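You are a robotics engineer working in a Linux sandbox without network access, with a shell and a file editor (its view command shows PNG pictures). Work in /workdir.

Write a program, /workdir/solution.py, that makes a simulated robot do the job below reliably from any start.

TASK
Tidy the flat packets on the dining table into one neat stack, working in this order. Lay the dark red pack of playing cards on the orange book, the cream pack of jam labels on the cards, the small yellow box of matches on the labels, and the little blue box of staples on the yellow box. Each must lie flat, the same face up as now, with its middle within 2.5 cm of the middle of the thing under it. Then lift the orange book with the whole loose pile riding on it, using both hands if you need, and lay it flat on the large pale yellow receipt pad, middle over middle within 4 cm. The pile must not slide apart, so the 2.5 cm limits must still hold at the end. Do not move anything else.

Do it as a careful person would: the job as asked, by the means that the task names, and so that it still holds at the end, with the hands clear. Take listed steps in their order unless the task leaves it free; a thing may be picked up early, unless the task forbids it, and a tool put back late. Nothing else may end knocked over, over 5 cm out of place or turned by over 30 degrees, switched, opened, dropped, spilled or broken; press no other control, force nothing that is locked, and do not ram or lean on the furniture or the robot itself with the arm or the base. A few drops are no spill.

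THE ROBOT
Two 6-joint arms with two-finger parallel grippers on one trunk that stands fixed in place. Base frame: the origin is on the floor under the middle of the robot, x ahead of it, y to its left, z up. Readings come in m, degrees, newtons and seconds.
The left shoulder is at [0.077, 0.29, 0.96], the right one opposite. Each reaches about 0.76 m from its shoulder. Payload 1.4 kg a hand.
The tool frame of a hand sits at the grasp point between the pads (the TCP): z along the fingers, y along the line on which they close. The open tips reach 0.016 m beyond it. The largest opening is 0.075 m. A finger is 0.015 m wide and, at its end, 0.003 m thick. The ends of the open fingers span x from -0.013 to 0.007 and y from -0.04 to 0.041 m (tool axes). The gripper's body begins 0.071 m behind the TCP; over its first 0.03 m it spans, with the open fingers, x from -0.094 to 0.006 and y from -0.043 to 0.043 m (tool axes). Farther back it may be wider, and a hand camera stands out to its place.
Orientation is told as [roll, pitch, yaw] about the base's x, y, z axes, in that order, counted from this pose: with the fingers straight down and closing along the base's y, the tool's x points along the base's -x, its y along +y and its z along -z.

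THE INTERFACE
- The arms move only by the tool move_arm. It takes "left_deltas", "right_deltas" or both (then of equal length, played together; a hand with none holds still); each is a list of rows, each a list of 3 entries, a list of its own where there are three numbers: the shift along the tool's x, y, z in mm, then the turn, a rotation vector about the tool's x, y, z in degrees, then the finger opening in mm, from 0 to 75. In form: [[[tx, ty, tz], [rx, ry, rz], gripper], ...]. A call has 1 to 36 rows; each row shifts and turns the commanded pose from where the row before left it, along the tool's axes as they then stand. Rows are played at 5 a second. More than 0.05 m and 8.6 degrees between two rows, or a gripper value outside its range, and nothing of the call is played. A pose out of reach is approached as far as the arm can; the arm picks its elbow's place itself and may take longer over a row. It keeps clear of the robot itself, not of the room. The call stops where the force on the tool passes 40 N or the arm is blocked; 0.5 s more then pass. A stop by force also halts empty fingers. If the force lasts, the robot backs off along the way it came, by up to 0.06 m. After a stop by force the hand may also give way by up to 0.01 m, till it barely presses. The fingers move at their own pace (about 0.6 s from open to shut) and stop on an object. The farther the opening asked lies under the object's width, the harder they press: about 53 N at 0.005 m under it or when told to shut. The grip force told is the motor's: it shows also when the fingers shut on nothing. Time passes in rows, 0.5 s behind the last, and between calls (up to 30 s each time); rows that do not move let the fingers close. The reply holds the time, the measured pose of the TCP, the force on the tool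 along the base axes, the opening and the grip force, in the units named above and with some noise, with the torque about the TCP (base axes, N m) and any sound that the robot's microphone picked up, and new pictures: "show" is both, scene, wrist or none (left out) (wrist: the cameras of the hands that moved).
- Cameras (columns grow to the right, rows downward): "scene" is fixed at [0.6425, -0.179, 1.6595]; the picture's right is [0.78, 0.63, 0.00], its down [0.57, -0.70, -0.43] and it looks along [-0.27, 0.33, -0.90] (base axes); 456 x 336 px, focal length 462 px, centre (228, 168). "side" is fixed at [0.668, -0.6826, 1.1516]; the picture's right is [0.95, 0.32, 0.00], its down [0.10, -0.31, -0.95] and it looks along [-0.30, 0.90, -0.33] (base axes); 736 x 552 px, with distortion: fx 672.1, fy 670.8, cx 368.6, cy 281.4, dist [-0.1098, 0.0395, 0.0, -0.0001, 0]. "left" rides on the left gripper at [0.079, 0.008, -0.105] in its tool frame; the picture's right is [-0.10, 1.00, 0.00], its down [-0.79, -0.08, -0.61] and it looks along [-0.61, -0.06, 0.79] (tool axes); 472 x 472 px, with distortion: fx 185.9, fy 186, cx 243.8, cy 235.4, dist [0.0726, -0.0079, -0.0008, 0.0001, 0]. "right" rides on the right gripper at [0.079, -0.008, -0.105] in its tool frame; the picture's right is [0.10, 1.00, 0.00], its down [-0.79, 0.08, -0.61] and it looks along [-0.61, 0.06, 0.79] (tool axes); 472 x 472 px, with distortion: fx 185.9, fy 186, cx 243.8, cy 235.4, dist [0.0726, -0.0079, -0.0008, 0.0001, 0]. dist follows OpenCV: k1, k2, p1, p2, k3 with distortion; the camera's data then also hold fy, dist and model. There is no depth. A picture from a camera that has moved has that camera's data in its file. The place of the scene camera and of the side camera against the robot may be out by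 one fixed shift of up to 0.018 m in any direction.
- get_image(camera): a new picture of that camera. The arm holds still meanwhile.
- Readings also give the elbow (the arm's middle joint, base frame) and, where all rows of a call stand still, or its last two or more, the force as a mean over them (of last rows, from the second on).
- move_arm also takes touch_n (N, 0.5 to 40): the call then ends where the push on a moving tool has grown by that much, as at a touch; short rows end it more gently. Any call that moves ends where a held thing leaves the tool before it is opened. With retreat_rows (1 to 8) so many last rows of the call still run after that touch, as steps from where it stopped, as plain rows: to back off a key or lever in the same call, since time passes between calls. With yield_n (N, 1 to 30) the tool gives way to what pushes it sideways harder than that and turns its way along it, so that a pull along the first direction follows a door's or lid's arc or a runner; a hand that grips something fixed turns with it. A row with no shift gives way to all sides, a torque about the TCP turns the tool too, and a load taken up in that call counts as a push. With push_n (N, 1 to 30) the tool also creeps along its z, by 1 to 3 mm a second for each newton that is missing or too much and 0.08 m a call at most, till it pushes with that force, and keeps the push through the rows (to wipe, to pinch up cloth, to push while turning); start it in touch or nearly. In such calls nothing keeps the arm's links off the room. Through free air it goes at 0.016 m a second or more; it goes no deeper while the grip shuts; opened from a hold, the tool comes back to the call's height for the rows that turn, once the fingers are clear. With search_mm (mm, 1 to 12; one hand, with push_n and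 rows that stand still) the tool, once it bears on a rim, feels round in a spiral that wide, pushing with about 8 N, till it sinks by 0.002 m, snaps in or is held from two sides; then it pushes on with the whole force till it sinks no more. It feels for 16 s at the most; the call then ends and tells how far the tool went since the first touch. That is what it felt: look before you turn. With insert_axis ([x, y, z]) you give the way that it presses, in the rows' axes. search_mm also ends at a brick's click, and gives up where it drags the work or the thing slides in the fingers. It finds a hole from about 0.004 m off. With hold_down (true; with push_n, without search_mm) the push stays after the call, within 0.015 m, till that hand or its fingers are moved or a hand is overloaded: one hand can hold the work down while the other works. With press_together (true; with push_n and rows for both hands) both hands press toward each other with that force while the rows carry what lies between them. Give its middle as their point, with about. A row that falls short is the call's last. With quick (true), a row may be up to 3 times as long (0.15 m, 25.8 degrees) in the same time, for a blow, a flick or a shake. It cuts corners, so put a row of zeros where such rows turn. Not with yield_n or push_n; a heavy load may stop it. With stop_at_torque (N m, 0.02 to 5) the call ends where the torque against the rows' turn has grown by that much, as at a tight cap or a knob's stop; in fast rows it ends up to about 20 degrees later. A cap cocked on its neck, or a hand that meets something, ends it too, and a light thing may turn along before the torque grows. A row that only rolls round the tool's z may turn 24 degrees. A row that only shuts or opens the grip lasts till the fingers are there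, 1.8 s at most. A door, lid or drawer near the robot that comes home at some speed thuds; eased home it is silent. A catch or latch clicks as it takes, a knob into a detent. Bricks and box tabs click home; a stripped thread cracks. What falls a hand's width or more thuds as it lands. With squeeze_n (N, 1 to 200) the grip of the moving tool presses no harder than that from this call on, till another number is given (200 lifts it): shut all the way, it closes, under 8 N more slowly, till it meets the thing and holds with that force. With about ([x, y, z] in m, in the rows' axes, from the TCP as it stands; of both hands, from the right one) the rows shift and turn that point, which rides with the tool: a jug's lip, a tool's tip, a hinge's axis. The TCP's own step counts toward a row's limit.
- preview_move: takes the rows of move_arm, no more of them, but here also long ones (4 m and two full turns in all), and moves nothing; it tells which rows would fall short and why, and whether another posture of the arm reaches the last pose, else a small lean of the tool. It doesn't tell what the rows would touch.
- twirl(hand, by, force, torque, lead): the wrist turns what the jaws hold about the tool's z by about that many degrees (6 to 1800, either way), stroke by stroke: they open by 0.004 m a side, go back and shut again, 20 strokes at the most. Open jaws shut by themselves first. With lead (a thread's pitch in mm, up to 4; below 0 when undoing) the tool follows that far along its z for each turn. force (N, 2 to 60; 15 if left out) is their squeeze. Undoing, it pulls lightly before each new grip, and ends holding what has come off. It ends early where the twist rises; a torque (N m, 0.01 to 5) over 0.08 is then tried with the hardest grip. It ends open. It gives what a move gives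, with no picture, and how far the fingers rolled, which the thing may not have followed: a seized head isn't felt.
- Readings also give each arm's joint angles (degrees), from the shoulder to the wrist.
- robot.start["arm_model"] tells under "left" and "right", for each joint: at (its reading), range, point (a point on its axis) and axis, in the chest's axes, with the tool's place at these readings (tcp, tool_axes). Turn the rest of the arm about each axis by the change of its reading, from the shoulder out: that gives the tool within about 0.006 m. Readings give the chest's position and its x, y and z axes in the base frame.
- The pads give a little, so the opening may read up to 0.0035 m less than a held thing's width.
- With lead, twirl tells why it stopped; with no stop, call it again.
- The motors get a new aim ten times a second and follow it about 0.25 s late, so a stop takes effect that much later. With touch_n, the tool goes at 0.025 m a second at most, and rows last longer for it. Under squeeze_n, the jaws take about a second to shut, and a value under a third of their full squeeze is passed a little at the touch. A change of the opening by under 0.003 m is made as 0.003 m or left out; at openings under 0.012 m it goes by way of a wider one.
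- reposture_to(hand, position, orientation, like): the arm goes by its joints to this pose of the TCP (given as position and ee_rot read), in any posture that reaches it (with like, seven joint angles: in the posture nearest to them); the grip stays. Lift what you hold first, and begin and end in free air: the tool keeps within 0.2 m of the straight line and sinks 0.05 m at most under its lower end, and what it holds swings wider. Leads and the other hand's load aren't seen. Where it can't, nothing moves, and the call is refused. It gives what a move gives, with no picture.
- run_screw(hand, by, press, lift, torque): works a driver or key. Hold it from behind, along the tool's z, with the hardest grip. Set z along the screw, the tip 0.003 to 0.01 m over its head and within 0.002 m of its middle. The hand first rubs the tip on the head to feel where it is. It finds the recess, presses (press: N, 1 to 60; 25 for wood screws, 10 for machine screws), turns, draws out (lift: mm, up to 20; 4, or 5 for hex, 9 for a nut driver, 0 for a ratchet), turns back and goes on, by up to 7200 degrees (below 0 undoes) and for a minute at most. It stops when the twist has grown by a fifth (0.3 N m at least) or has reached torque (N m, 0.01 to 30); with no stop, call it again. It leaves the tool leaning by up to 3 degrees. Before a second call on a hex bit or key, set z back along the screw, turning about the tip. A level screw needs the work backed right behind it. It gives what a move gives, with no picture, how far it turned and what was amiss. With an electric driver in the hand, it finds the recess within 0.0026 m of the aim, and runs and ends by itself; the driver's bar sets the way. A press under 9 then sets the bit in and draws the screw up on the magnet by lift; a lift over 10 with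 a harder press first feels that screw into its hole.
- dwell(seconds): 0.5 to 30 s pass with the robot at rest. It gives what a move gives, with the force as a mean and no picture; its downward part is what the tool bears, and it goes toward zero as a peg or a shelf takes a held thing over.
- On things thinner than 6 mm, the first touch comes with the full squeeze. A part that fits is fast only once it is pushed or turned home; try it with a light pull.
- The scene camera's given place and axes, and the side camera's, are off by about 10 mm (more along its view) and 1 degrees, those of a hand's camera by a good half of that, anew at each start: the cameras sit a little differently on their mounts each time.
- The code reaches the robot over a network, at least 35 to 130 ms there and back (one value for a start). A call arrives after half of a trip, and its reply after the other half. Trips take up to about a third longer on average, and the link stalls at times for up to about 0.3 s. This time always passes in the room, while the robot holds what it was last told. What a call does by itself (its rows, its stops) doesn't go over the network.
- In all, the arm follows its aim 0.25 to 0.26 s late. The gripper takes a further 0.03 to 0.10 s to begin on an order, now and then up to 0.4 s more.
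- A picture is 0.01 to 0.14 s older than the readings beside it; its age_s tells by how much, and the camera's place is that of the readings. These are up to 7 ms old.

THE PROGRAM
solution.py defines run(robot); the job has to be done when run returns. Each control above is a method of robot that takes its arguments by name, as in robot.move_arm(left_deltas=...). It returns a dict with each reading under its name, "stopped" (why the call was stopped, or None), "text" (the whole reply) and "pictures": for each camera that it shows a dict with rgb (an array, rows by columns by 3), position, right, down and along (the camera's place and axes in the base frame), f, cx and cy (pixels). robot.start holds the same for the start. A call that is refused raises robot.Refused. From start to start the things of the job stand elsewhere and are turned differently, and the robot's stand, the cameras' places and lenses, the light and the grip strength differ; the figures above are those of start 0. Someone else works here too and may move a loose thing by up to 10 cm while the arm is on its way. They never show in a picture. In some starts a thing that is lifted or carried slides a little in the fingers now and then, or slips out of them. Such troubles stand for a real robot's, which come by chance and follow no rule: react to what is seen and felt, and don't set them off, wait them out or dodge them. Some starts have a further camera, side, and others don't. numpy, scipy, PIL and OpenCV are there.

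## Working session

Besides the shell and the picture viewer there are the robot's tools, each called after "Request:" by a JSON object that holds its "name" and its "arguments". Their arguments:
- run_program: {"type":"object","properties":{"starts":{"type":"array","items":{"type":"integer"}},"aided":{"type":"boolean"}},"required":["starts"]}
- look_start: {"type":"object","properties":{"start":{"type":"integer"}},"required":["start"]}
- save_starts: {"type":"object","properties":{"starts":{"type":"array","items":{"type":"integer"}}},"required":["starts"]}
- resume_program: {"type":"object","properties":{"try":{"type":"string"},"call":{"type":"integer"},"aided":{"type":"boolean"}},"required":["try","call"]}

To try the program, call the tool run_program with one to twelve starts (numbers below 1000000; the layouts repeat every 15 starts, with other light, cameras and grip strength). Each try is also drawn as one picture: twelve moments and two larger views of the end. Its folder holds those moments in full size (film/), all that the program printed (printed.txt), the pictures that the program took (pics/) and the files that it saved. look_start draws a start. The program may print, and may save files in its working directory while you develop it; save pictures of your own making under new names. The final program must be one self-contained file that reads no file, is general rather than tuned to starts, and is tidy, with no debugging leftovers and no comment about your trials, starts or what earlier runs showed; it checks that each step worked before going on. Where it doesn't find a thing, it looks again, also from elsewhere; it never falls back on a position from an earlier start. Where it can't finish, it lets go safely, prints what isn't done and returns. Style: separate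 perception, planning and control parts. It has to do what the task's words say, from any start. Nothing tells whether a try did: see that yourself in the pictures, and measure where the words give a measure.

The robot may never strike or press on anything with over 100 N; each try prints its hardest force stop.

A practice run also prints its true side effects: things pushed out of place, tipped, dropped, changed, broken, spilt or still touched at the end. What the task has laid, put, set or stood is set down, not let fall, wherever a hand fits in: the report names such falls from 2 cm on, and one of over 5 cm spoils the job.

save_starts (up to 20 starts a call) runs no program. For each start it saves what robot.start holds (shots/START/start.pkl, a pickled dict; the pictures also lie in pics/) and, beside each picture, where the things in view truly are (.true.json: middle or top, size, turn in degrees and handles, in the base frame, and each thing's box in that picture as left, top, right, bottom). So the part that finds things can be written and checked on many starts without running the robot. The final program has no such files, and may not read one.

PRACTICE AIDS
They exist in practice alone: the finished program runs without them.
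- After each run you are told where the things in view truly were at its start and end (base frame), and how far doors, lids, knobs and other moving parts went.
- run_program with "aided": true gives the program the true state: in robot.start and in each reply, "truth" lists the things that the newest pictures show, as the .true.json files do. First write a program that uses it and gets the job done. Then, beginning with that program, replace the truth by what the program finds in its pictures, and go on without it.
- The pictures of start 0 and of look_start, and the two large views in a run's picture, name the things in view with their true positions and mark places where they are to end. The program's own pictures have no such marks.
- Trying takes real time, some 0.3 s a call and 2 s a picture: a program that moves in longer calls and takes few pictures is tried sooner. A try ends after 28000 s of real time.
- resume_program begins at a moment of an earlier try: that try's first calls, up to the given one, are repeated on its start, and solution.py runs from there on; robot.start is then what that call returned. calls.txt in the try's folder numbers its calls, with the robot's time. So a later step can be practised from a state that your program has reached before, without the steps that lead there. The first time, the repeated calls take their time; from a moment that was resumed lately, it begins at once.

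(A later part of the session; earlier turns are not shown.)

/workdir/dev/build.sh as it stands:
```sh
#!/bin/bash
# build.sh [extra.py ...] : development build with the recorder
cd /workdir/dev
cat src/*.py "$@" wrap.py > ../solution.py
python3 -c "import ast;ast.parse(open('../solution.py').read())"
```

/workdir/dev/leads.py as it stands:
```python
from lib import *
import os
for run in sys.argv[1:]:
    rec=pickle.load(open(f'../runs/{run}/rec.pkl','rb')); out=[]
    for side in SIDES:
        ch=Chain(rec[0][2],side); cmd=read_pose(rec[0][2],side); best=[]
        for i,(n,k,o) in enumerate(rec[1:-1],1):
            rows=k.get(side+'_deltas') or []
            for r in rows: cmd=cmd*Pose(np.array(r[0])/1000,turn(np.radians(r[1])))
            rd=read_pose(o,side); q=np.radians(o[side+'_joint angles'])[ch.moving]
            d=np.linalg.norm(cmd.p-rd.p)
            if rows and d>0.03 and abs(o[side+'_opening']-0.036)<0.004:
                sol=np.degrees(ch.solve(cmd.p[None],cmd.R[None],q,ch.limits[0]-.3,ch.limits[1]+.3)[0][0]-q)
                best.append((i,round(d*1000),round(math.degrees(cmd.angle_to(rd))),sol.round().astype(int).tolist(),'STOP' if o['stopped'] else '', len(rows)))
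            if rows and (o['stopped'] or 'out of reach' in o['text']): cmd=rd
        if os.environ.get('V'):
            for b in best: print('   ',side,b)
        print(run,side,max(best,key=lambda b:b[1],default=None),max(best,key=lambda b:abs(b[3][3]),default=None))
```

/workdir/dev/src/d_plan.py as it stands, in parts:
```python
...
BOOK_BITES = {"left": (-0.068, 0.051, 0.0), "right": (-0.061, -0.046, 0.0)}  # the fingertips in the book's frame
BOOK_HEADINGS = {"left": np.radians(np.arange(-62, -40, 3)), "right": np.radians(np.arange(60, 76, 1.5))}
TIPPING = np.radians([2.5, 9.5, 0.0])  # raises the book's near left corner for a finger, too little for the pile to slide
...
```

```bash
cd /workdir/runs; for r in 019_*; do echo "== $r"; grep -E "Setback|persist|pick |lay |book plan|join|book place|REPLAY" $r/log.txt | cut -c1-200; awk '/book plan/{f=1} f' $r/log.txt | grep -E "  carry" | head -9 | cut -c1-62; tail -1 $r/log.txt | cut -c1-100; done; cd ../dev; OMP_NUM_THREADS=1 python3 leads.py $(ls ../runs | grep ^019)
```

```text
== 019_start10
[19] pick pack of playing cards left lean 44.0 width 0.06
[39] lay pack of playing cards on orange book [ 0.571 -0.088  0.834] 165.0593
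[58] pick pack of jam labels right lean 30.0 width 0.06
[83] lay pack of jam labels on pack of playing cards [ 0.57  -0.087  0.846] -15.2733
[100] pick box of matches right lean 30.0 width 0.05
[122] lay box of matches on pack of jam labels [ 0.569 -0.086  0.86 ] -15.1983
[141] pick box of staples right lean 35.0 width 0.035
[162] lay box of staples on box of matches [ 0.568 -0.085  0.878] -14.4333
[188] book plan rooms 0.5336 [-6, -1] pull [-0.025 -0.001  0.018] headings [75, -56] yaw -7.0 offset [-0.022 -0.006  0.064]
[233]   join -56.0 0.0381
[268] book place [-0.02  -0.01   0.024] 0.0243 [array([-0.066, -0.044,  0.001]), array([-0.071,  0.048,  0.002])]
[227]    carry [ 0.562 -0.089  0.813] [-0.165  3.586 -1.393] a
[228]    carry [ 0.547 -0.088  0.823] [ 1.111  8.113 -1.011] a
[230]    carry [ 0.545 -0.088  0.824] [ 1.601  9.061 -0.924] a
[232]    carry [ 0.544 -0.088  0.828] [ 2.304 10.823 -1.636] a
[254]    carry [ 0.546 -0.092  0.85 ] [ 1.712  7.789 -0.093] a
[256]    carry [ 0.548 -0.09   0.871] [1.584 6.578 0.273] aim 
[257]    carry [ 0.547 -0.089  0.893] [1.58  4.822 0.425] aim 
[258]    carry [ 0.567 -0.088  0.905] [1.377 1.784 0.817] aim 
[259]    carry [ 0.591 -0.089  0.892] [0.959 0.55  0.414] aim 
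[310] scene book [0.618 0.12  0.853] -7 [2 3]; pad [0.644 0.132 0.829] -90 [4 2]; cream [0.641 0.132
== 019_start14
[37] pick pack of playing cards left lean 0.0 width 0.06
[56] lay pack of playing cards on None [0.394 0.164 0.758] 60.0
[76] pick pack of playing cards right lean 25.0 width 0.06
[93] lay pack of playing cards on orange book [ 0.571 -0.138  0.834] 0.0117
[115] pick pack of jam labels right lean 25.0 width 0.06
[136] lay pack of jam labels on pack of playing cards [ 0.568 -0.138  0.846] 0.0177
[156] pick box of matches right lean 25.0 width 0.05
[176] lay box of matches on pack of jam labels [ 0.567 -0.138  0.86 ] 0.0325
[198] pick box of staples right lean 30.0 width 0.035
[216] lay box of staples on box of matches [ 0.565 -0.138  0.878] -178.9978
[242] book plan rooms 2.8701 [1, 4] pull [-0.025 -0.001  0.018] headings [69, -59] yaw -5.0 offset [-0.02  -0.004  0.064]
[288]   join -59.0 -0.0068
[321] book place [-0.02  -0.006  0.024] 0.0227 [array([-0.059, -0.044,  0.001]), array([-0.068,  0.052,  0.   ])]
[282]    carry [ 0.561 -0.139  0.813] [ 0.287  4.564 -0.973] a
[283]    carry [ 0.546 -0.138  0.822] [ 2.37   9.332 -0.725] a
[285]    carry [ 0.541 -0.137  0.827] [2.341 8.832 0.514] aim 
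[287]    carry [ 0.54  -0.137  0.828] [2.802 9.988 1.424] aim 
[307]    carry [ 0.546 -0.141  0.847] [2.16  7.399 1.139] aim 
[309]    carry [ 0.548 -0.142  0.872] [ 1.66   6.447 -0.344] a
[310]    carry [ 0.546 -0.14   0.892] [ 1.154  4.872 -0.348] a
[311]    carry [ 0.566 -0.137  0.904] [0.78  2.562 0.126] aim 
[312]    carry [ 0.59  -0.138  0.893] [ 0.231  1.055 -0.001] a
[359] scene book [0.624 0.082 0.853] -5 [2 5]; pad [0.644 0.083 0.829] 90 [4 3]; cream [0.642 0.083 
== 019_start23
[19] pick pack of playing cards left lean 0.0 width 0.06
[37] lay pack of playing cards on None [0.394 0.163 0.758] 75.0
[57] pick pack of playing cards right lean 25.0 width 0.06
[75] lay pack of playing cards on orange book [ 0.569 -0.137  0.834] 0.148
[98] pick pack of jam labels right lean 25.0 width 0.06
[117] lay pack of jam labels on pack of playing cards [ 0.568 -0.138  0.846] -0.1424
[135] pick box of matches right lean 25.0 width 0.05
[157] lay box of matches on pack of jam labels [ 0.567 -0.137  0.86 ] 0.1962
[183] pick box of staples right lean 25.0 width 0.035
[202] lay box of staples on box of matches [ 0.57  -0.139  0.878] -1.73
[229] book plan rooms 0.2453 [-1, 14] pull [-0.001 -0.001  0.018] headings [72, -47] yaw -7.0 offset [-0.02  -0.006  0.064]
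[268]   join -44.0 -0.0513
[303] book place [-0.016 -0.006  0.024] 0.0171 [array([-0.069, -0.044,  0.005]), array([-0.081,  0.05 ,  0.001])]
[266]    carry [ 0.572 -0.139  0.814] [-0.17   3.775 -1.322] a
[267]    carry [ 0.571 -0.139  0.824] [ 2.378  8.937 -1.856] a
[289]    carry [ 0.569 -0.14   0.848] [1.989 7.585 0.137] aim 
[291]    carry [ 0.572 -0.144  0.871] [ 1.734  6.478 -3.73 ] a
[292]    carry [ 0.567 -0.14   0.892] [ 1.243  5.102 -2.302] a
[293]    carry [ 0.568 -0.138  0.898] [ 1.073  3.558 -1.372] a
[294]    carry [ 0.586 -0.136  0.898] [-0.267  2.215  0.041] a
[296]    carry [ 0.6   -0.101  0.901] [0.379 0.763 1.384] aim 
[297]    carry [ 0.599 -0.066  0.889] [ 0.41   2.552 -1.012] a
[347] scene book [0.615 0.088 0.853] -3 [-1  3]; pad [0.644 0.085 0.829] 90 [4 5]; cream [0.641 0.08
== 019_start6
[19] pick pack of playing cards left lean 44.0 width 0.06
[38] lay pack of playing cards on orange book [ 0.569 -0.089  0.834] -30.0693
[62] pick pack of jam labels right lean 40.0 width 0.06
[81] lay pack of jam labels on pack of playing cards [ 0.57  -0.09   0.846] -29.863
[101] pick box of matches right lean 40.0 width 0.05
[121] lay box of matches on pack of jam labels [ 0.567 -0.087  0.86 ] -29.9778
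[145] pick box of staples right lean 44.0 width 0.035
[166] lay box of staples on box of matches [ 0.568 -0.086  0.878] -29.6053
[193] book plan rooms 2.111 [1, 0] pull [-0.025 -0.001  0.018] headings [74, -56] yaw -7.0 offset [-0.022 -0.006  0.064]
[232]   join -56.0 -0.0026
[266] book place [-0.024 -0.008  0.024] 0.0341 [array([-0.055, -0.045,  0.   ]), array([-0.074,  0.047,  0.005])]
[230]    carry [ 0.559 -0.089  0.813] [ 0.09   3.614 -1.037] a
[231]    carry [ 0.545 -0.09   0.824] [ 2.005  8.665 -0.836] a
[252]    carry [ 0.545 -0.092  0.85 ] [1.829 6.973 0.492] aim 
[254]    carry [ 0.546 -0.093  0.872] [ 1.628  6.027 -0.802] a
[255]    carry [ 0.544 -0.091  0.894] [ 1.049  4.722 -0.297] a
[256]    carry [ 0.565 -0.09   0.905] [0.805 1.928 0.056] aim 
[257]    carry [ 0.589 -0.088  0.889] [0.245 1.929 0.269] aim 
[259]    carry [ 0.591 -0.055  0.889] [ 0.557  0.833 -0.919] a
[260]    carry [ 0.595 -0.017  0.89 ] [ 0.365  0.742 -1.717] a
[307] scene book [0.615 0.123 0.853] -7 [1 2]; pad [0.642 0.132 0.829] -90 [2 2]; cream [0.64  0.131
== 019_start7
[19] pick pack of playing cards left lean 40.0 width 0.06
[39] lay pack of playing cards on orange book [ 0.571 -0.038  0.834] 164.9893
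[64] pick pack of jam labels right lean 40.0 width 0.06
[83] lay pack of jam labels on pack of playing cards [ 0.572 -0.038  0.846] -15.2938
[103] pick box of matches right lean 40.0 width 0.05
[122] lay box of matches on pack of jam labels [ 0.573 -0.041  0.86 ] -14.3058
[142] pick box of staples right lean 40.0 width 0.035
[162] lay box of staples on box of matches [ 0.572 -0.04   0.878] 167.0253
[190] book plan rooms 2.9055 [-6, 2] pull [-0.025 -0.001  0.018] headings [75, -56] yaw -7.0 offset [-0.022 -0.006  0.064]
[230]   join -56.0 0.078
[263] book place [-0.018 -0.     0.024] 0.03 [array([-0.07 , -0.052, -0.001]), array([-0.071,  0.042,  0.002])]
[226]    carry [ 0.563 -0.038  0.815] [ 0.075  2.893 -1.264] a
[227]    carry [ 0.547 -0.038  0.825] [ 1.187  7.358 -0.584] a
[229]    carry [ 0.548 -0.039  0.825] [ 1.197  9.085 -0.664] a
[249]    carry [ 0.546 -0.04   0.845] [ 1.042  8.738 -1.075] a
[251]    carry [ 0.548 -0.042  0.866] [ 1.562  8.31  -0.494] a
[252]    carry [ 0.546 -0.039  0.892] [ 1.787  5.345 -0.017] a
[253]    carry [ 0.566 -0.039  0.903] [ 1.67   1.607 -0.021] a
[254]    carry [ 0.593 -0.037  0.896] [ 1.398 -0.029  0.203] a
[256]    carry [0.598 0.004 0.894] [0.7   0.267 0.295] aim [0.
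[304] scene book [0.624 0.179 0.853] -8 [3 3]; pad [0.644 0.183 0.829] -90 [4 3]; cream [0.642 0.183
== 019_start9
[20] pick pack of playing cards left lean 0.0 width 0.06
[39] lay pack of playing cards on None [0.384 0.234 0.758] 75.0
[58] pick pack of playing cards right lean 40.0 width 0.06
[76] lay pack of playing cards on orange book [ 0.57  -0.089  0.834] 0.0011
[95] pick pack of jam labels right lean 30.0 width 0.06
[115] lay pack of jam labels on pack of playing cards [ 0.569 -0.088  0.846] -0.1404
[138] pick box of matches left lean 0.0 width 0.05
[156] lay box of matches on None [0.414 0.094 0.76 ] 75.0
[177] pick box of matches right lean 35.0 width 0.05
[195] lay box of matches on pack of jam labels [ 0.568 -0.088  0.86 ] -0.0075
[214] pick box of staples right lean 35.0 width 0.035
[237] lay box of staples on box of matches [ 0.57  -0.088  0.878] 0.3452
[262] book plan rooms 2.3716 [5, 2] pull [-0.019 -0.001  0.018] headings [72, -56] yaw -7.0 offset [-0.02  -0.006  0.064]
[307]   join -56.0 -0.0329
[339] book place [-0.02  -0.014  0.024] 0.0339 [array([-0.061, -0.048, -0.004]), array([-0.069,  0.052,  0.003])]
[301]    carry [ 0.564 -0.089  0.816] [ 0.503  4.32  -0.754] a
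[302]    carry [ 0.552 -0.091  0.824] [ 1.81   8.204 -0.863] a
[304]    carry [ 0.549 -0.088  0.829] [2.589 9.407 0.465] aim 
[306]    carry [ 0.548 -0.09   0.83 ] [2.303 9.512 0.092] aim 
[326]    carry [ 0.551 -0.093  0.844] [2.053 8.23  0.044] aim 
[328]    carry [ 0.551 -0.093  0.869] [1.783 7.31  0.746] aim 
[329]    carry [ 0.551 -0.091  0.892] [1.263 5.178 0.477] aim 
[330]    carry [ 0.587 -0.088  0.905] [0.555 0.297 0.32 ] aim 
[332]    carry [ 0.595 -0.053  0.904] [ 0.758  0.475 -0.746] a
[377] scene book [0.626 0.122 0.853] -7 [2 2]; pad [0.644 0.132 0.829] -90 [4 2]; cream [0.642 0.132
019_start10 left (256, 51, 10, [0, -3, -1, -6, -1, 0], '', 4) (257, 51, 10, [0, -3, -1, -7, -1, 1], '', 4)
019_start10 right (266, 40, 10, [0, -1, -2, -6, 0, 0], '', 6) (269, 37, 10, [0, -2, 0, -7, -1, 0], '', 3)
019_start14 left (308, 51, 10, [0, -2, -2, -6, -1, 0], '', 1) (306, 48, 10, [0, -1, -2, -7, 0, 0], '', 10)
019_start14 right (323, 41, 12, [0, -1, -2, -8, 0, -1], '', 2) (322, 40, 12, [0, -1, -2, -8, 0, -1], '', 4)
019_start23 left (292, 71, 12, [0, -3, -1, -8, 2, -1], '', 4) (294, 65, 13, [0, -1, -2, -9, 1, -1], '', 4)
019_start23 right (305, 33, 9, [0, -1, -1, -6, -2, 0], '', 1) (299, 32, 10, [0, -2, -1, -6, -2, -2], '', 7)
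019_start6 left (251, 47, 10, [0, -3, -1, -5, 0, -1], '', 10) (252, 47, 10, [0, -3, -1, -7, 0, 0], '', 4)
019_start6 right (264, 46, 10, [1, -1, -3, -6, -1, 0], '', 7) (267, 40, 10, [0, -1, -1, -7, -1, 0], '', 4)
019_start7 left (252, 38, 9, [0, -2, -1, -6, 0, 0], '', 5) (252, 38, 9, [0, -2, -1, -6, 0, 0], '', 5)
019_start7 right (261, 45, 11, [1, -1, -2, -7, -2, 0], '', 6) (260, 40, 10, [1, -2, -1, -7, -1, 0], '', 6)
019_start9 left (326, 54, 11, [0, -3, -1, -7, -1, 0], '', 4) (325, 49, 11, [0, -2, -2, -7, 0, 0], '', 10)
019_start9 right (337, 40, 9, [0, -1, -2, -5, -1, -1], '', 7) (340, 37, 10, [0, -1, -2, -6, -1, -1], '', 3)
```

```bash
cd /workdir/dev; sed -i 's/np.radians(np.arange(-62, -40, 3))/np.radians(np.arange(-62, -46, 3))/' src/d_plan.py; grep -n BOOK_HEADINGS src/d_plan.py | head -1; mkdir -p old/src_020; cp src/*.py old/src_020; ./build.sh
```

```text
13:BOOK_HEADINGS = {"left": np.radians(np.arange(-62, -46, 3)), "right": np.radians(np.arange(60, 76, 1.5))}
```

Request:
{"name": "run_program", "arguments": {"starts": [5,101,102,103,104,105,106,107,108,109,110,111], "aided": true}}

```text
start 5: the program ran to its end; ended at 566 s after 373 calls; force stops 0; side effects: none; picture: runs/020_start5/film.png
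truly, at the start (base frame, m): pack of playing cards middle [0.414, 0.261, 0.758], turned -180.0 degrees; confitures cookery book middle [0.57, -0.04, 0.808], turned 90.0 degrees; pack of jam labels middle [0.392, -0.081, 0.754], turned -90.0 degrees; box of matches middle [0.397, 0.112, 0.76], turned 42.0 degrees; box of staples middle [0.382, 0.018, 0.757], turned 51.0 degrees; pad of rent receipts middle [0.64, 0.18, 0.829], turned 180.0 degrees; pains cookery book middle [0.57, -0.01, 0.77], turned 90.0 degrees; conserves cookery book middle [0.64, 0.18, 0.803], turned 92.0 degrees; red display book cover middle [0.63, 0.206, 0.782], turned to -0.0 degrees (shut 0.0, open 170.0); red display book middle [0.63, 0.198, 0.765], turned -90.0 degrees; black lead middle [0.578, -0.328, 0.752]; torch button middle [0.649, 0.41, 0.77], slid to -0.0 (shut 0.0, open 0.002)
truly, at the end (base frame, m): pack of playing cards middle [0.615, 0.168, 0.879], turned -112.0 degrees; confitures cookery book middle [0.618, 0.17, 0.853], turned 9.0 degrees; pack of jam labels middle [0.615, 0.169, 0.891], turned 158.0 degrees; box of matches middle [0.611, 0.175, 0.905], turned -21.0 degrees; box of staples middle [0.615, 0.176, 0.923], turned -15.0 degrees; pad of rent receipts middle [0.64, 0.18, 0.829], turned 180.0 degrees; laptop lid middle [0.618, -0.449, 0.776], turned to -0.0 degrees (shut 0.0, open 130.0); black lead middle [0.578, -0.328, 0.752]; black laptop middle [0.618, -0.455, 0.76], turned -3.0 degrees; torch button middle [0.649, 0.41, 0.77], slid to -0.0 (shut 0.0, open 0.002); teaspoon middle [0.64, 0.609, 0.754], turned -100.0 degrees
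truly, parts that move: red display book cover turns from 0 (shut) to 170 (open) degrees: -0 at the start, -0 to -0 on the way, -0 at the end; torch button slides from 0 (shut) to 2 (open) mm: -0 at the start, -0 to -0 on the way, -0 at the end; laptop lid turns from 0 (shut) to 130 (open) degrees: -0 at the start, -0 to -0 on the way, -0 at the end; torch crank turns from 0 (shut) to 360 (open) degrees: 0 at the start, 0 to 0 on the way, 0 at the end
Setback: the right hand met something 10 mm early.
Done: the book lies on the pad with its pile.

start 101: the program ran to its end; ended at 543 s after 347 calls; force stops 0; side effects: none; picture: runs/020_start101/film.png
truly, at the start (base frame, m): pack of playing cards middle [0.437, 0.327, 0.758], turned 180.0 degrees; confitures cookery book middle [0.57, -0.09, 0.808], turned 90.0 degrees; pack of jam labels middle [0.487, -0.243, 0.754], turned 85.0 degrees; box of matches middle [0.365, 0.141, 0.76], turned 140.0 degrees; box of staples middle [0.401, -0.009, 0.757], turned 68.0 degrees; pad of rent receipts middle [0.64, 0.13, 0.829], turned 180.0 degrees; pains cookery book middle [0.57, -0.06, 0.77], turned 90.0 degrees; conserves cookery book middle [0.64, 0.13, 0.803], turned 92.0 degrees; red display book cover middle [0.63, 0.156, 0.782], turned to -0.0 degrees (shut 0.0, open 170.0); red display book middle [0.63, 0.148, 0.765], turned -90.0 degrees; black lead middle [0.578, -0.378, 0.752]
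truly, at the end (base frame, m): pack of playing cards middle [0.609, 0.126, 0.879], turned 52.0 degrees; confitures cookery book middle [0.612, 0.125, 0.853], turned 4.0 degrees; pack of jam labels middle [0.608, 0.127, 0.891], turned -23.0 degrees; box of matches middle [0.611, 0.129, 0.905], turned 159.0 degrees; box of staples middle [0.611, 0.127, 0.923], turned -21.0 degrees; pad of rent receipts middle [0.64, 0.13, 0.829], turned -180.0 degrees; black lead middle [0.578, -0.378, 0.752]; laptop lid middle [0.618, -0.499, 0.776], turned to -0.0 degrees (shut 0.0, open 130.0); black laptop middle [0.618, -0.505, 0.76], turned -3.0 degrees; teaspoon middle [0.64, 0.558, 0.754], turned -100.0 degrees; torch button middle [0.649, 0.36, 0.77], slid to -0.0 (shut 0.0, open 0.002)
truly, parts that move: red display book cover turns from 0 (shut) to 170 (open) degrees: -0 at the start, -0 to -0 on the way, -0 at the end; laptop lid turns from 0 (shut) to 130 (open) degrees: -0 at the start, -0 to -0 on the way, -0 at the end; torch button slides from 0 (shut) to 2 (open) mm: -0 at the start, -0 to -0 on the way, -0 at the end; torch crank turns from 0 (shut) to 360 (open) degrees: 0 at the start, 0 to 0 on the way, 0 at the end
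Done: the book lies on the pad with its pile.

start 102: the program ran to its end; ended at 466 s after 308 calls; force stops 0; side effects: none; picture: runs/020_start102/film.png
truly, at the start (base frame, m): pack of playing cards middle [0.352, 0.196, 0.758], turned 180.0 degrees; confitures cookery book middle [0.57, -0.09, 0.808], turned 90.0 degrees; pack of jam labels middle [0.445, -0.228, 0.754], turned -120.0 degrees; box of matches middle [0.358, -0.022, 0.76], turned 93.0 degrees; box of staples middle [0.421, -0.038, 0.757], turned 91.0 degrees; pad of rent receipts middle [0.64, 0.13, 0.829], turned 180.0 degrees; pains cookery book middle [0.57, -0.06, 0.77], turned 90.0 degrees; conserves cookery book middle [0.64, 0.13, 0.803], turned 92.0 degrees; red display book cover middle [0.63, 0.156, 0.782], turned to -0.0 degrees (shut 0.0, open 170.0); black lead middle [0.578, -0.378, 0.752]; red display book middle [0.63, 0.148, 0.765], turned -90.0 degrees
truly, at the end (base frame, m): pack of playing cards middle [0.615, 0.112, 0.879], turned 84.0 degrees; confitures cookery book middle [0.617, 0.115, 0.853], turned 13.0 degrees; pack of jam labels middle [0.615, 0.114, 0.891], turned 174.0 degrees; box of matches middle [0.616, 0.113, 0.905], turned -7.0 degrees; box of staples middle [0.618, 0.114, 0.923], turned 159.0 degrees; pad of rent receipts middle [0.64, 0.13, 0.829], turned -180.0 degrees; black lead middle [0.578, -0.378, 0.752]; laptop lid middle [0.618, -0.499, 0.776], turned to -0.0 degrees (shut 0.0, open 130.0); black laptop middle [0.618, -0.505, 0.76], turned -3.0 degrees; teaspoon middle [0.64, 0.558, 0.754], turned -100.0 degrees; torch button middle [0.649, 0.36, 0.77], slid to -0.0 (shut 0.0, open 0.002)
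truly, parts that move: red display book cover turns from 0 (shut) to 170 (open) degrees: -0 at the start, -0 to -0 on the way, -0 at the end; laptop lid turns from 0 (shut) to 130 (open) degrees: -0 at the start, -0 to -0 on the way, -0 at the end; torch button slides from 0 (shut) to 2 (open) mm: -0 at the start, -0 to -0 on the way, -0 at the end; torch crank turns from 0 (shut) to 360 (open) degrees: 0 at the start, 0 to 0 on the way, 0 at the end
Done: the book lies on the pad with its pile.

start 103: the program ran to its end; ended at 504 s after 344 calls; force stops 0; side effects: none; picture: runs/020_start103/film.png
truly, at the start (base frame, m): pack of playing cards middle [0.427, 0.222, 0.758], turned 180.0 degrees; confitures cookery book middle [0.57, -0.14, 0.808], turned 90.0 degrees; pack of jam labels middle [0.425, -0.243, 0.754], turned -9.0 degrees; box of matches middle [0.394, 0.016, 0.76], turned 152.0 degrees; box of staples middle [0.345, -0.206, 0.757], turned 96.0 degrees; pad of rent receipts middle [0.64, 0.08, 0.829], turned 180.0 degrees; pains cookery book middle [0.57, -0.11, 0.77], turned 90.0 degrees; black lead middle [0.578, -0.428, 0.752]; conserves cookery book middle [0.64, 0.08, 0.803], turned 92.0 degrees; red display book cover middle [0.63, 0.106, 0.782], turned to -0.0 degrees (shut 0.0, open 170.0); red display book middle [0.63, 0.098, 0.765], turned -90.0 degrees; torch button middle [0.649, 0.31, 0.77], slid to -0.0 (shut 0.0, open 0.002); laptop lid middle [0.618, -0.549, 0.776], turned to -0.0 degrees (shut 0.0, open 130.0)
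truly, at the end (base frame, m): pack of playing cards middle [0.621, 0.07, 0.879], turned 82.0 degrees; confitures cookery book middle [0.621, 0.069, 0.853], turned 11.0 degrees; pack of jam labels middle [0.622, 0.072, 0.891], turned -8.0 degrees; box of matches middle [0.622, 0.071, 0.905], turned 173.0 degrees; box of staples middle [0.622, 0.072, 0.923], turned -7.0 degrees; pad of rent receipts middle [0.64, 0.08, 0.829], turned 180.0 degrees; black lead middle [0.578, -0.428, 0.752]; laptop lid middle [0.618, -0.549, 0.776], turned to -0.0 degrees (shut 0.0, open 130.0); black laptop middle [0.618, -0.555, 0.76], turned -3.0 degrees; teaspoon middle [0.64, 0.508, 0.754], turned -100.0 degrees
truly, parts that move: red display book cover turns from 0 (shut) to 170 (open) degrees: -0 at the start, -0 to -0 on the way, -0 at the end; torch button slides from 0 (shut) to 2 (open) mm: -0 at the start, -0 to -0 on the way, -0 at the end; laptop lid turns from 0 (shut) to 130 (open) degrees: -0 at the start, -0 to -0 on the way, -0 at the end; torch crank turns from 0 (shut) to 360 (open) degrees: 0 at the start, 0 to 0 on the way, 0 at the end
Done: the book lies on the pad with its pile.

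start 104: the program ran to its end; ended at 595 s after 360 calls; force stops 0; side effects: none; picture: runs/020_start104/film.png
truly, at the start (base frame, m): pack of playing cards middle [0.415, 0.237, 0.758], turned 180.0 degrees; confitures cookery book middle [0.57, -0.14, 0.808], turned 90.0 degrees; pack of jam labels middle [0.363, -0.293, 0.754], turned 95.0 degrees; box of matches middle [0.407, 0.028, 0.76], turned 169.0 degrees; box of staples middle [0.367, -0.146, 0.757], turned 99.0 degrees; pad of rent receipts middle [0.64, 0.08, 0.829], turned 180.0 degrees; pains cookery book middle [0.57, -0.11, 0.77], turned 90.0 degrees; conserves cookery book middle [0.64, 0.08, 0.803], turned 92.0 degrees; red display book cover middle [0.63, 0.106, 0.782], turned to -0.0 degrees (shut 0.0, open 170.0); red display book middle [0.63, 0.098, 0.765], turned -90.0 degrees
truly, at the end (base frame, m): pack of playing cards middle [0.618, 0.078, 0.879], turned -95.0 degrees; confitures cookery book middle [0.62, 0.077, 0.853], turned 4.0 degrees; pack of jam labels middle [0.622, 0.079, 0.891], turned 175.0 degrees; box of matches middle [0.622, 0.079, 0.905], turned 175.0 degrees; box of staples middle [0.621, 0.08, 0.923], turned -4.0 degrees; pad of rent receipts middle [0.64, 0.08, 0.829], turned -180.0 degrees; black lead middle [0.578, -0.428, 0.752]; laptop lid middle [0.618, -0.549, 0.776], turned to -0.0 degrees (shut 0.0, open 130.0); black laptop middle [0.618, -0.555, 0.76], turned -3.0 degrees; teaspoon middle [0.64, 0.508, 0.754], turned -100.0 degrees
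truly, parts that move: red display book cover turns from 0 (shut) to 170 (open) degrees: -0 at the start, -0 to -0 on the way, -0 at the end; laptop lid turns from 0 (shut) to 130 (open) degrees: -0 at the start, -0 to -0 on the way, -0 at the end; torch button slides from 0 (shut) to 2 (open) mm: -0 at the start, -0 to -0 on the way, -0 at the end; torch crank turns from 0 (shut) to 360 (open) degrees: 0 at the start, 0 to 0 on the way, 0 at the end
Done: the book lies on the pad with its pile.

start 105: the program ran to its end; ended at 462 s after 304 calls; force stops 0; side effects: none; picture: runs/020_start105/film.png
truly, at the start (base frame, m): pack of playing cards middle [0.426, 0.174, 0.758], turned -180.0 degrees; confitures cookery book middle [0.57, -0.04, 0.808], turned 90.0 degrees; pack of jam labels middle [0.386, -0.152, 0.754], turned -127.0 degrees; box of matches middle [0.387, 0.074, 0.76], turned -95.0 degrees; box of staples middle [0.406, -0.01, 0.757], turned -61.0 degrees; pad of rent receipts middle [0.64, 0.18, 0.829], turned 180.0 degrees; pains cookery book middle [0.57, -0.01, 0.77], turned 90.0 degrees; conserves cookery book middle [0.64, 0.18, 0.803], turned 92.0 degrees; red display book cover middle [0.63, 0.206, 0.782], turned to -0.0 degrees (shut 0.0, open 170.0); black lead middle [0.578, -0.328, 0.752]; red display book middle [0.63, 0.198, 0.765], turned -90.0 degrees
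truly, at the end (base frame, m): pack of playing cards middle [0.617, 0.173, 0.879], turned 83.0 degrees; confitures cookery book middle [0.618, 0.175, 0.853], turned 6.0 degrees; pack of jam labels middle [0.617, 0.175, 0.891], turned 173.0 degrees; box of matches middle [0.612, 0.174, 0.905], turned 174.0 degrees; box of staples middle [0.612, 0.17, 0.923], turned -25.0 degrees; pad of rent receipts middle [0.64, 0.18, 0.829], turned 180.0 degrees; laptop lid middle [0.618, -0.449, 0.776], turned to -0.0 degrees (shut 0.0, open 130.0); black lead middle [0.578, -0.328, 0.752]; black laptop middle [0.618, -0.455, 0.76], turned -3.0 degrees; torch button middle [0.649, 0.41, 0.77], slid to -0.0 (shut 0.0, open 0.002); teaspoon middle [0.64, 0.609, 0.754], turned -100.0 degrees
truly, parts that move: red display book cover turns from 0 (shut) to 170 (open) degrees: -0 at the start, -0 to -0 on the way, -0 at the end; laptop lid turns from 0 (shut) to 130 (open) degrees: -0 at the start, -0 to -0 on the way, -0 at the end; torch button slides from 0 (shut) to 2 (open) mm: -0 at the start, -0 to -0 on the way, -0 at the end; torch crank turns from 0 (shut) to 360 (open) degrees: 0 at the start, 0 to 0 on the way, 0 at the end
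Done: the book lies on the pad with its pile.

start 106: the program ran to its end; ended at 459 s after 293 calls; force stops 0; side effects: none; picture: runs/020_start106/film.png
truly, at the start (base frame, m): pack of playing cards middle [0.36, 0.282, 0.758], turned 180.0 degrees; confitures cookery book middle [0.57, -0.09, 0.808], turned 90.0 degrees; pack of jam labels middle [0.446, -0.195, 0.754], turned -170.0 degrees; box of matches middle [0.417, 0.092, 0.76], turned -180.0 degrees; box of staples middle [0.399, -0.001, 0.757], turned -138.0 degrees; pad of rent receipts middle [0.64, 0.13, 0.829], turned 180.0 degrees; pains cookery book middle [0.57, -0.06, 0.77], turned 90.0 degrees; conserves cookery book middle [0.64, 0.13, 0.803], turned 92.0 degrees; red display book cover middle [0.63, 0.156, 0.782], turned to -0.0 degrees (shut 0.0, open 170.0); red display book middle [0.63, 0.148, 0.765], turned -90.0 degrees; black lead middle [0.578, -0.378, 0.752]
truly, at the end (base frame, m): pack of playing cards middle [0.623, 0.12, 0.879], turned -112.0 degrees; confitures cookery book middle [0.627, 0.124, 0.853], turned 10.0 degrees; pack of jam labels middle [0.624, 0.122, 0.891], turned 157.0 degrees; box of matches middle [0.626, 0.124, 0.905], turned 157.0 degrees; box of staples middle [0.626, 0.123, 0.923], turned 158.0 degrees; pad of rent receipts middle [0.642, 0.131, 0.829], turned -180.0 degrees; black lead middle [0.578, -0.378, 0.752]; laptop lid middle [0.618, -0.499, 0.776], turned to -0.0 degrees (shut 0.0, open 130.0); black laptop middle [0.618, -0.505, 0.76], turned -3.0 degrees; teaspoon middle [0.64, 0.558, 0.754], turned -100.0 degrees; torch button middle [0.649, 0.36, 0.77], slid to -0.0 (shut 0.0, open 0.002)
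truly, parts that move: red display book cover turns from 0 (shut) to 170 (open) degrees: -0 at the start, -0 to -0 on the way, -0 at the end; laptop lid turns from 0 (shut) to 130 (open) degrees: -0 at the start, -0 to -0 on the way, -0 at the end; torch button slides from 0 (shut) to 2 (open) mm: -0 at the start, -0 to -0 on the way, -0 at the end; torch crank turns from 0 (shut) to 360 (open) degrees: 0 at the start, 0 to 0 on the way, 0 at the end
Done: the book lies on the pad with its pile.

start 107: the program ran to its end; ended at 479 s after 330 calls; force stops 0; side effects: none; picture: runs/020_start107/film.png
truly, at the start (base frame, m): pack of playing cards middle [0.379, 0.371, 0.758], turned 180.0 degrees; confitures cookery book middle [0.57, -0.04, 0.808], turned 90.0 degrees; pack of jam labels middle [0.423, -0.199, 0.754], turned 51.0 degrees; box of matches middle [0.416, 0.105, 0.76], turned 172.0 degrees; box of staples middle [0.4, 0.006, 0.757], turned -36.0 degrees; pad of rent receipts middle [0.64, 0.18, 0.829], turned 180.0 degrees; red display book cover middle [0.63, 0.206, 0.782], turned to -0.0 degrees (shut 0.0, open 170.0); conserves cookery book middle [0.64, 0.18, 0.803], turned 92.0 degrees; red display book middle [0.63, 0.198, 0.765], turned -90.0 degrees; pains cookery book middle [0.57, -0.01, 0.77], turned 90.0 degrees; torch button middle [0.649, 0.41, 0.77], slid to -0.0 (shut 0.0, open 0.002); black lead middle [0.578, -0.328, 0.752]; wind-up torch middle [0.68, 0.438, 0.77], turned -90.0 degrees; torch crank middle [0.712, 0.46, 0.819], turned to 0.0 degrees (shut 0.0, open 360.0)
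truly, at the end (base frame, m): pack of playing cards middle [0.618, 0.166, 0.879], turned 83.0 degrees; confitures cookery book middle [0.628, 0.166, 0.853], turned 20.0 degrees; pack of jam labels middle [0.62, 0.168, 0.891], turned -7.0 degrees; box of matches middle [0.624, 0.168, 0.905], turned 173.0 degrees; box of staples middle [0.629, 0.168, 0.923], turned -6.0 degrees; pad of rent receipts middle [0.641, 0.181, 0.829], turned -179.0 degrees; laptop lid middle [0.618, -0.449, 0.776], turned to -0.0 degrees (shut 0.0, open 130.0); black lead middle [0.578, -0.328, 0.752]; black laptop middle [0.618, -0.455, 0.76], turned -3.0 degrees; torch button middle [0.649, 0.41, 0.77], slid to -0.0 (shut 0.0, open 0.002); teaspoon middle [0.64, 0.608, 0.754], turned -100.0 degrees
truly, parts that move: red display book cover turns from 0 (shut) to 170 (open) degrees: -0 at the start, -0 to -0 on the way, -0 at the end; torch button slides from 0 (shut) to 2 (open) mm: -0 at the start, -0 to -0 on the way, -0 at the end; torch crank turns from 0 (shut) to 360 (open) degrees: 0 at the start, 0 to 0 on the way, 0 at the end; laptop lid turns from 0 (shut) to 130 (open) degrees: -0 at the start, -0 to -0 on the way, -0 at the end
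Done: the book lies on the pad with its pile.

start 108: the program ran to its end; ended at 511 s after 353 calls; force stops 0; side effects: none; picture: runs/020_start108/film.png
truly, at the start (base frame, m): pack of playing cards middle [0.377, 0.278, 0.758], turned 180.0 degrees; confitures cookery book middle [0.57, -0.09, 0.808], turned 90.0 degrees; pack of jam labels middle [0.489, -0.244, 0.754], turned -153.0 degrees; box of matches middle [0.406, 0.09, 0.76], turned -87.0 degrees; box of staples middle [0.413, -0.019, 0.757], turned -58.0 degrees; pad of rent receipts middle [0.64, 0.13, 0.829], turned 180.0 degrees; pains cookery book middle [0.57, -0.06, 0.77], turned 90.0 degrees; red display book cover middle [0.63, 0.156, 0.782], turned to -0.0 degrees (shut 0.0, open 170.0); conserves cookery book middle [0.64, 0.13, 0.803], turned 92.0 degrees; red display book middle [0.63, 0.148, 0.765], turned -90.0 degrees; torch button middle [0.649, 0.36, 0.77], slid to -0.0 (shut 0.0, open 0.002); black lead middle [0.578, -0.378, 0.752]; wind-up torch middle [0.68, 0.388, 0.77], turned -90.0 degrees
truly, at the end (base frame, m): pack of playing cards middle [0.619, 0.117, 0.879], turned -97.0 degrees; confitures cookery book middle [0.62, 0.115, 0.853], turned 15.0 degrees; pack of jam labels middle [0.621, 0.118, 0.891], turned 173.0 degrees; box of matches middle [0.62, 0.115, 0.905], turned 173.0 degrees; box of staples middle [0.621, 0.113, 0.923], turned -6.0 degrees; pad of rent receipts middle [0.64, 0.13, 0.829], turned 180.0 degrees; black lead middle [0.578, -0.378, 0.752]; laptop lid middle [0.618, -0.499, 0.776], turned to -0.0 degrees (shut 0.0, open 130.0); black laptop middle [0.618, -0.505, 0.76], turned -3.0 degrees; teaspoon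 middle [0.64, 0.558, 0.754], turned -100.0 degrees; torch button middle [0.649, 0.36, 0.77], slid to -0.0 (shut 0.0, open 0.002)
truly, parts that move: red display book cover turns from 0 (shut) to 170 (open) degrees: -0 at the start, -0 to -0 on the way, -0 at the end; torch button slides from 0 (shut) to 2 (open) mm: -0 at the start, -0 to -0 on the way, -0 at the end; laptop lid turns from 0 (shut) to 130 (open) degrees: -0 at the start, -0 to -0 on the way, -0 at the end; torch crank turns from 0 (shut) to 360 (open) degrees: 0 at the start, 0 to 0 on the way, 0 at the end
Done: the book lies on the pad with its pile.

start 109: the program ran to its end; ended at 587 s after 380 calls; force stops 0; side effects: none; picture: runs/020_start109/film.png
truly, at the start (base frame, m): pack of playing cards middle [0.359, 0.209, 0.758], turned 180.0 degrees; confitures cookery book middle [0.57, -0.09, 0.808], turned 90.0 degrees; pack of jam labels middle [0.429, -0.189, 0.754], turned 173.0 degrees; box of matches middle [0.398, 0.099, 0.76], turned -87.0 degrees; box of staples middle [0.383, 0.019, 0.757], turned 169.0 degrees; pad of rent receipts middle [0.64, 0.13, 0.829], turned 180.0 degrees; pains cookery book middle [0.57, -0.06, 0.77], turned 90.0 degrees; conserves cookery book middle [0.64, 0.13, 0.803], turned 92.0 degrees; red display book cover middle [0.63, 0.156, 0.782], turned to -0.0 degrees (shut 0.0, open 170.0); red display book middle [0.63, 0.148, 0.765], turned -90.0 degrees; black lead middle [0.578, -0.378, 0.752]
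truly, at the end (base frame, m): pack of playing cards middle [0.614, 0.115, 0.879], turned -97.0 degrees; confitures cookery book middle [0.614, 0.117, 0.853], turned 11.0 degrees; pack of jam labels middle [0.615, 0.117, 0.891], turned 173.0 degrees; box of matches middle [0.617, 0.115, 0.905], turned 173.0 degrees; box of staples middle [0.617, 0.113, 0.923], turned 173.0 degrees; pad of rent receipts middle [0.64, 0.13, 0.829], turned 180.0 degrees; black lead middle [0.578, -0.378, 0.752]; laptop lid middle [0.618, -0.499, 0.776], turned to -0.0 degrees (shut 0.0, open 130.0); black laptop middle [0.618, -0.505, 0.76], turned -3.0 degrees; teaspoon middle [0.64, 0.558, 0.754], turned -100.0 degrees; torch button middle [0.649, 0.36, 0.77], slid to -0.0 (shut 0.0, open 0.002)
truly, parts that move: red display book cover turns from 0 (shut) to 170 (open) degrees: -0 at the start, -0 to -0 on the way, -0 at the end; laptop lid turns from 0 (shut) to 130 (open) degrees: -0 at the start, -0 to -0 on the way, -0 at the end; torch button slides from 0 (shut) to 2 (open) mm: -0 at the start, -0 to -0 on the way, -0 at the end; torch crank turns from 0 (shut) to 360 (open) degrees: 0 at the start, 0 to 0 on the way, 0 at the end
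Setback: the pack of playing cards is not where it was.
Done: the book lies on the pad with its pile.

start 110: the program ran to its end; ended at 456 s after 306 calls; force stops 0; side effects: none; picture: runs/020_start110/film.png
truly, at the start (base frame, m): pack of playing cards middle [0.414, 0.261, 0.758], turned 180.0 degrees; confitures cookery book middle [0.57, -0.04, 0.808], turned 90.0 degrees; pack of jam labels middle [0.392, -0.081, 0.754], turned -90.0 degrees; box of matches middle [0.397, 0.112, 0.76], turned 42.0 degrees; box of staples middle [0.382, 0.018, 0.757], turned 51.0 degrees; pad of rent receipts middle [0.64, 0.18, 0.829], turned 180.0 degrees; pains cookery book middle [0.57, -0.01, 0.77], turned 90.0 degrees; conserves cookery book middle [0.64, 0.18, 0.803], turned 92.0 degrees; red display book cover middle [0.63, 0.206, 0.782], turned to -0.0 degrees (shut 0.0, open 170.0); red display book middle [0.63, 0.198, 0.765], turned -90.0 degrees; black lead middle [0.578, -0.328, 0.752]; torch button middle [0.649, 0.41, 0.77], slid to -0.0 (shut 0.0, open 0.002)
truly, at the end (base frame, m): pack of playing cards middle [0.614, 0.168, 0.879], turned -112.0 degrees; confitures cookery book middle [0.617, 0.168, 0.853], turned 10.0 degrees; pack of jam labels middle [0.614, 0.169, 0.891], turned 158.0 degrees; box of matches middle [0.611, 0.17, 0.905], turned -21.0 degrees; box of staples middle [0.614, 0.167, 0.923], turned -16.0 degrees; pad of rent receipts middle [0.64, 0.18, 0.829], turned 180.0 degrees; laptop lid middle [0.618, -0.449, 0.776], turned to -0.0 degrees (shut 0.0, open 130.0); black lead middle [0.578, -0.328, 0.752]; black laptop middle [0.618, -0.455, 0.76], turned -3.0 degrees; torch button middle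 [0.649, 0.41, 0.77], slid to -0.0 (shut 0.0, open 0.002)
truly, parts that move: red display book cover turns from 0 (shut) to 170 (open) degrees: -0 at the start, -0 to -0 on the way, -0 at the end; torch button slides from 0 (shut) to 2 (open) mm: -0 at the start, -0 to -0 on the way, -0 at the end; laptop lid turns from 0 (shut) to 130 (open) degrees: -0 at the start, -0 to -0 on the way, -0 at the end; torch crank turns from 0 (shut) to 360 (open) degrees: 0 at the start, 0 to 0 on the way, 0 at the end
Done: the book lies on the pad with its pile.

start 111: the program ran to its end; ended at 462 s after 298 calls; force stops 0; side effects: none; picture: runs/020_start111/film.png
truly, at the start (base frame, m): pack of playing cards middle [0.353, 0.319, 0.758], turned 180.0 degrees; confitures cookery book middle [0.57, -0.09, 0.808], turned 90.0 degrees; pack of jam labels middle [0.411, -0.17, 0.754], turned -113.0 degrees; box of matches middle [0.378, 0.021, 0.76], turned 24.0 degrees; box of staples middle [0.403, -0.061, 0.757], turned 25.0 degrees; pad of rent receipts middle [0.64, 0.13, 0.829], turned 180.0 degrees; pains cookery book middle [0.57, -0.06, 0.77], turned 90.0 degrees; conserves cookery book middle [0.64, 0.13, 0.803], turned 92.0 degrees; red display book cover middle [0.63, 0.156, 0.782], turned to -0.0 degrees (shut 0.0, open 170.0); red display book middle [0.63, 0.148, 0.765], turned -90.0 degrees; black lead middle [0.578, -0.378, 0.752]
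truly, at the end (base frame, m): pack of playing cards middle [0.62, 0.118, 0.879], turned 52.0 degrees; confitures cookery book middle [0.621, 0.118, 0.853], turned 13.0 degrees; pack of jam labels middle [0.618, 0.119, 0.891], turned 142.0 degrees; box of matches middle [0.618, 0.118, 0.905], turned -38.0 degrees; box of staples middle [0.622, 0.116, 0.923], turned -34.0 degrees; pad of rent receipts middle [0.64, 0.13, 0.829], turned 180.0 degrees; black lead middle [0.578, -0.378, 0.752]; laptop lid middle [0.618, -0.499, 0.776], turned to -0.0 degrees (shut 0.0, open 130.0); black laptop middle [0.618, -0.505, 0.76], turned -3.0 degrees; torch button middle [0.649, 0.36, 0.77], slid to -0.0 (shut 0.0, open 0.002)
truly, parts that move: red display book cover turns from 0 (shut) to 170 (open) degrees: -0 at the start, -0 to -0 on the way, -0 at the end; laptop lid turns from 0 (shut) to 130 (open) degrees: -0 at the start, -0 to -0 on the way, -0 at the end; torch button slides from 0 (shut) to 2 (open) mm: -0 at the start, -0 to -0 on the way, -0 at the end; torch crank turns from 0 (shut) to 360 (open) degrees: 0 at the start, 0 to 0 on the way, 0 at the end
Done: the book lies on the pad with its pile.
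```

```bash
cd /workdir/dev; wc -l src/*.py; cat build.sh; cat wrap.py | head -120
```

```text
  134 src/a_base.py
  388 src/b_perception.py
  173 src/b_scene.py
  143 src/c_arm.py
  269 src/d_plan.py
  274 src/e_hand.py
  496 src/f_job.py
 1877 total
#!/bin/bash
# build.sh [extra.py ...] : development build with the recorder
cd /workdir/dev
cat src/*.py "$@" wrap.py > ../solution.py
python3 -c "import ast;ast.parse(open('../solution.py').read())"


# ---- development recorder ----
import pickle as _pickle
import traceback as _traceback

_TRUE = {CARDS: "pack of playing cards", LABELS: "pack of jam labels", MATCHES: "box of matches", STAPLES: "box of staples",
         BOOK: "confitures cookery book", PAD: "pad of rent receipts", LOWER_BOOK: "pains cookery book", CREAM_BOOK: "conserves cookery book"}
_SHORT = {CARDS: "cards", LABELS: "labels", MATCHES: "matches", STAPLES: "staples", BOOK: "book", PAD: "pad", LOWER_BOOK: "lower", CREAM_BOOK: "cream", BINDER: "binder", LAPTOP: "laptop"}


def say(*a):
    print(f"[{len(REC.log) - 1}]", *[round(float(x), 4) if isinstance(x, float) else x for x in a], file=_LOG, flush=True)


def believe(scene):
    def err(t, p):
        c = _LAST.get(_TRUE.get(t))
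        return "" if c is None else str((1000 * (p.p - c["centre"])).round()[:2].astype(int))
    say("scene", *[f"{_SHORT[t]} {p.p.round(3)} {math.degrees(p.yaw):.0f} {err(t, p)};" for t, p in scene.poses.items()])


def note(tag, hand, thing, s):
    t = {x["name"]: x for x in hand.reply.get("truth") or []}.get(_TRUE.get(thing))
    err = "" if t is None else f" err {(1000 * (s.pose.p - t['centre'])).round(1)} truetilt {t.get('tilt')}"
    _NOTES.append((tag, len(REC.log) - 1, hand.side, thing.name, s.pose.p, s.pose.R, hand.view.camera.p, hand.view.camera.R, s.quality))
    say(" ", tag, hand.side[0], _SHORT[thing], f"q {s.quality:.2f} seen {s.seen:.2f}", s.pose.p.round(3), f"yaw {math.degrees(s.pose.yaw):.0f} tilt {math.degrees(s.pose.tilt):.1f}" + err)


class _Rec:
    def __init__(self, robot):
        self._r, self.start, self.Refused = robot, robot.start, robot.Refused
        self.old = _pickle.load(open(_REPLAY[0], "rb"))[:_REPLAY[1] + 1] if _REPLAY else []
        if self.old:
            self.start = self.old[0][2]
        self.log = [("start", {}, self.start)]

    def __getattr__(self, name):
        def call(**k):
            if len(self.log) > _MOST_CALLS:
                raise RuntimeError("too many calls")
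            if len(self.log) < len(self.old):
                _, was, out = self.old[len(self.log)]
                flat = lambda d: np.array([[*r[0], *r[1], r[2]] for key in ("left_deltas", "right_deltas") for r in d.get(key, [])])
                if flat(was).shape != flat(k).shape or abs(flat(was) - flat(k)).max() > 0.05:
                    say("REPLAY DIFFERS")
            else:
                out = getattr(self._r, name)(**k)
            if out.get("pictures"):
                _LAST.update({x["name"]: x for x in out.get("truth") or []})
            self.log.append((name, dict(k, notes=_NOTES[:]), out))
            _NOTES.clear()
            return out
        return call


_NOTES, _LAST, _MOST_CALLS = [], {}, 800
_REPLAY = globals().get('_REPLAY')
_run = run


def run(robot):
    global REC, _LOG
    np.set_printoptions(precision=3, suppress=True, linewidth=200)
    REC, _LOG = _Rec(robot), open("log.txt", "w")
    try:
        _run(REC)
    except Exception:
        say(_traceback.format_exc())
        print("crashed")
    finally:
        REC.log.append(("end", dict(notes=_NOTES[:]), {}))
        _pickle.dump(REC.log, open("rec.pkl", "wb"))
```

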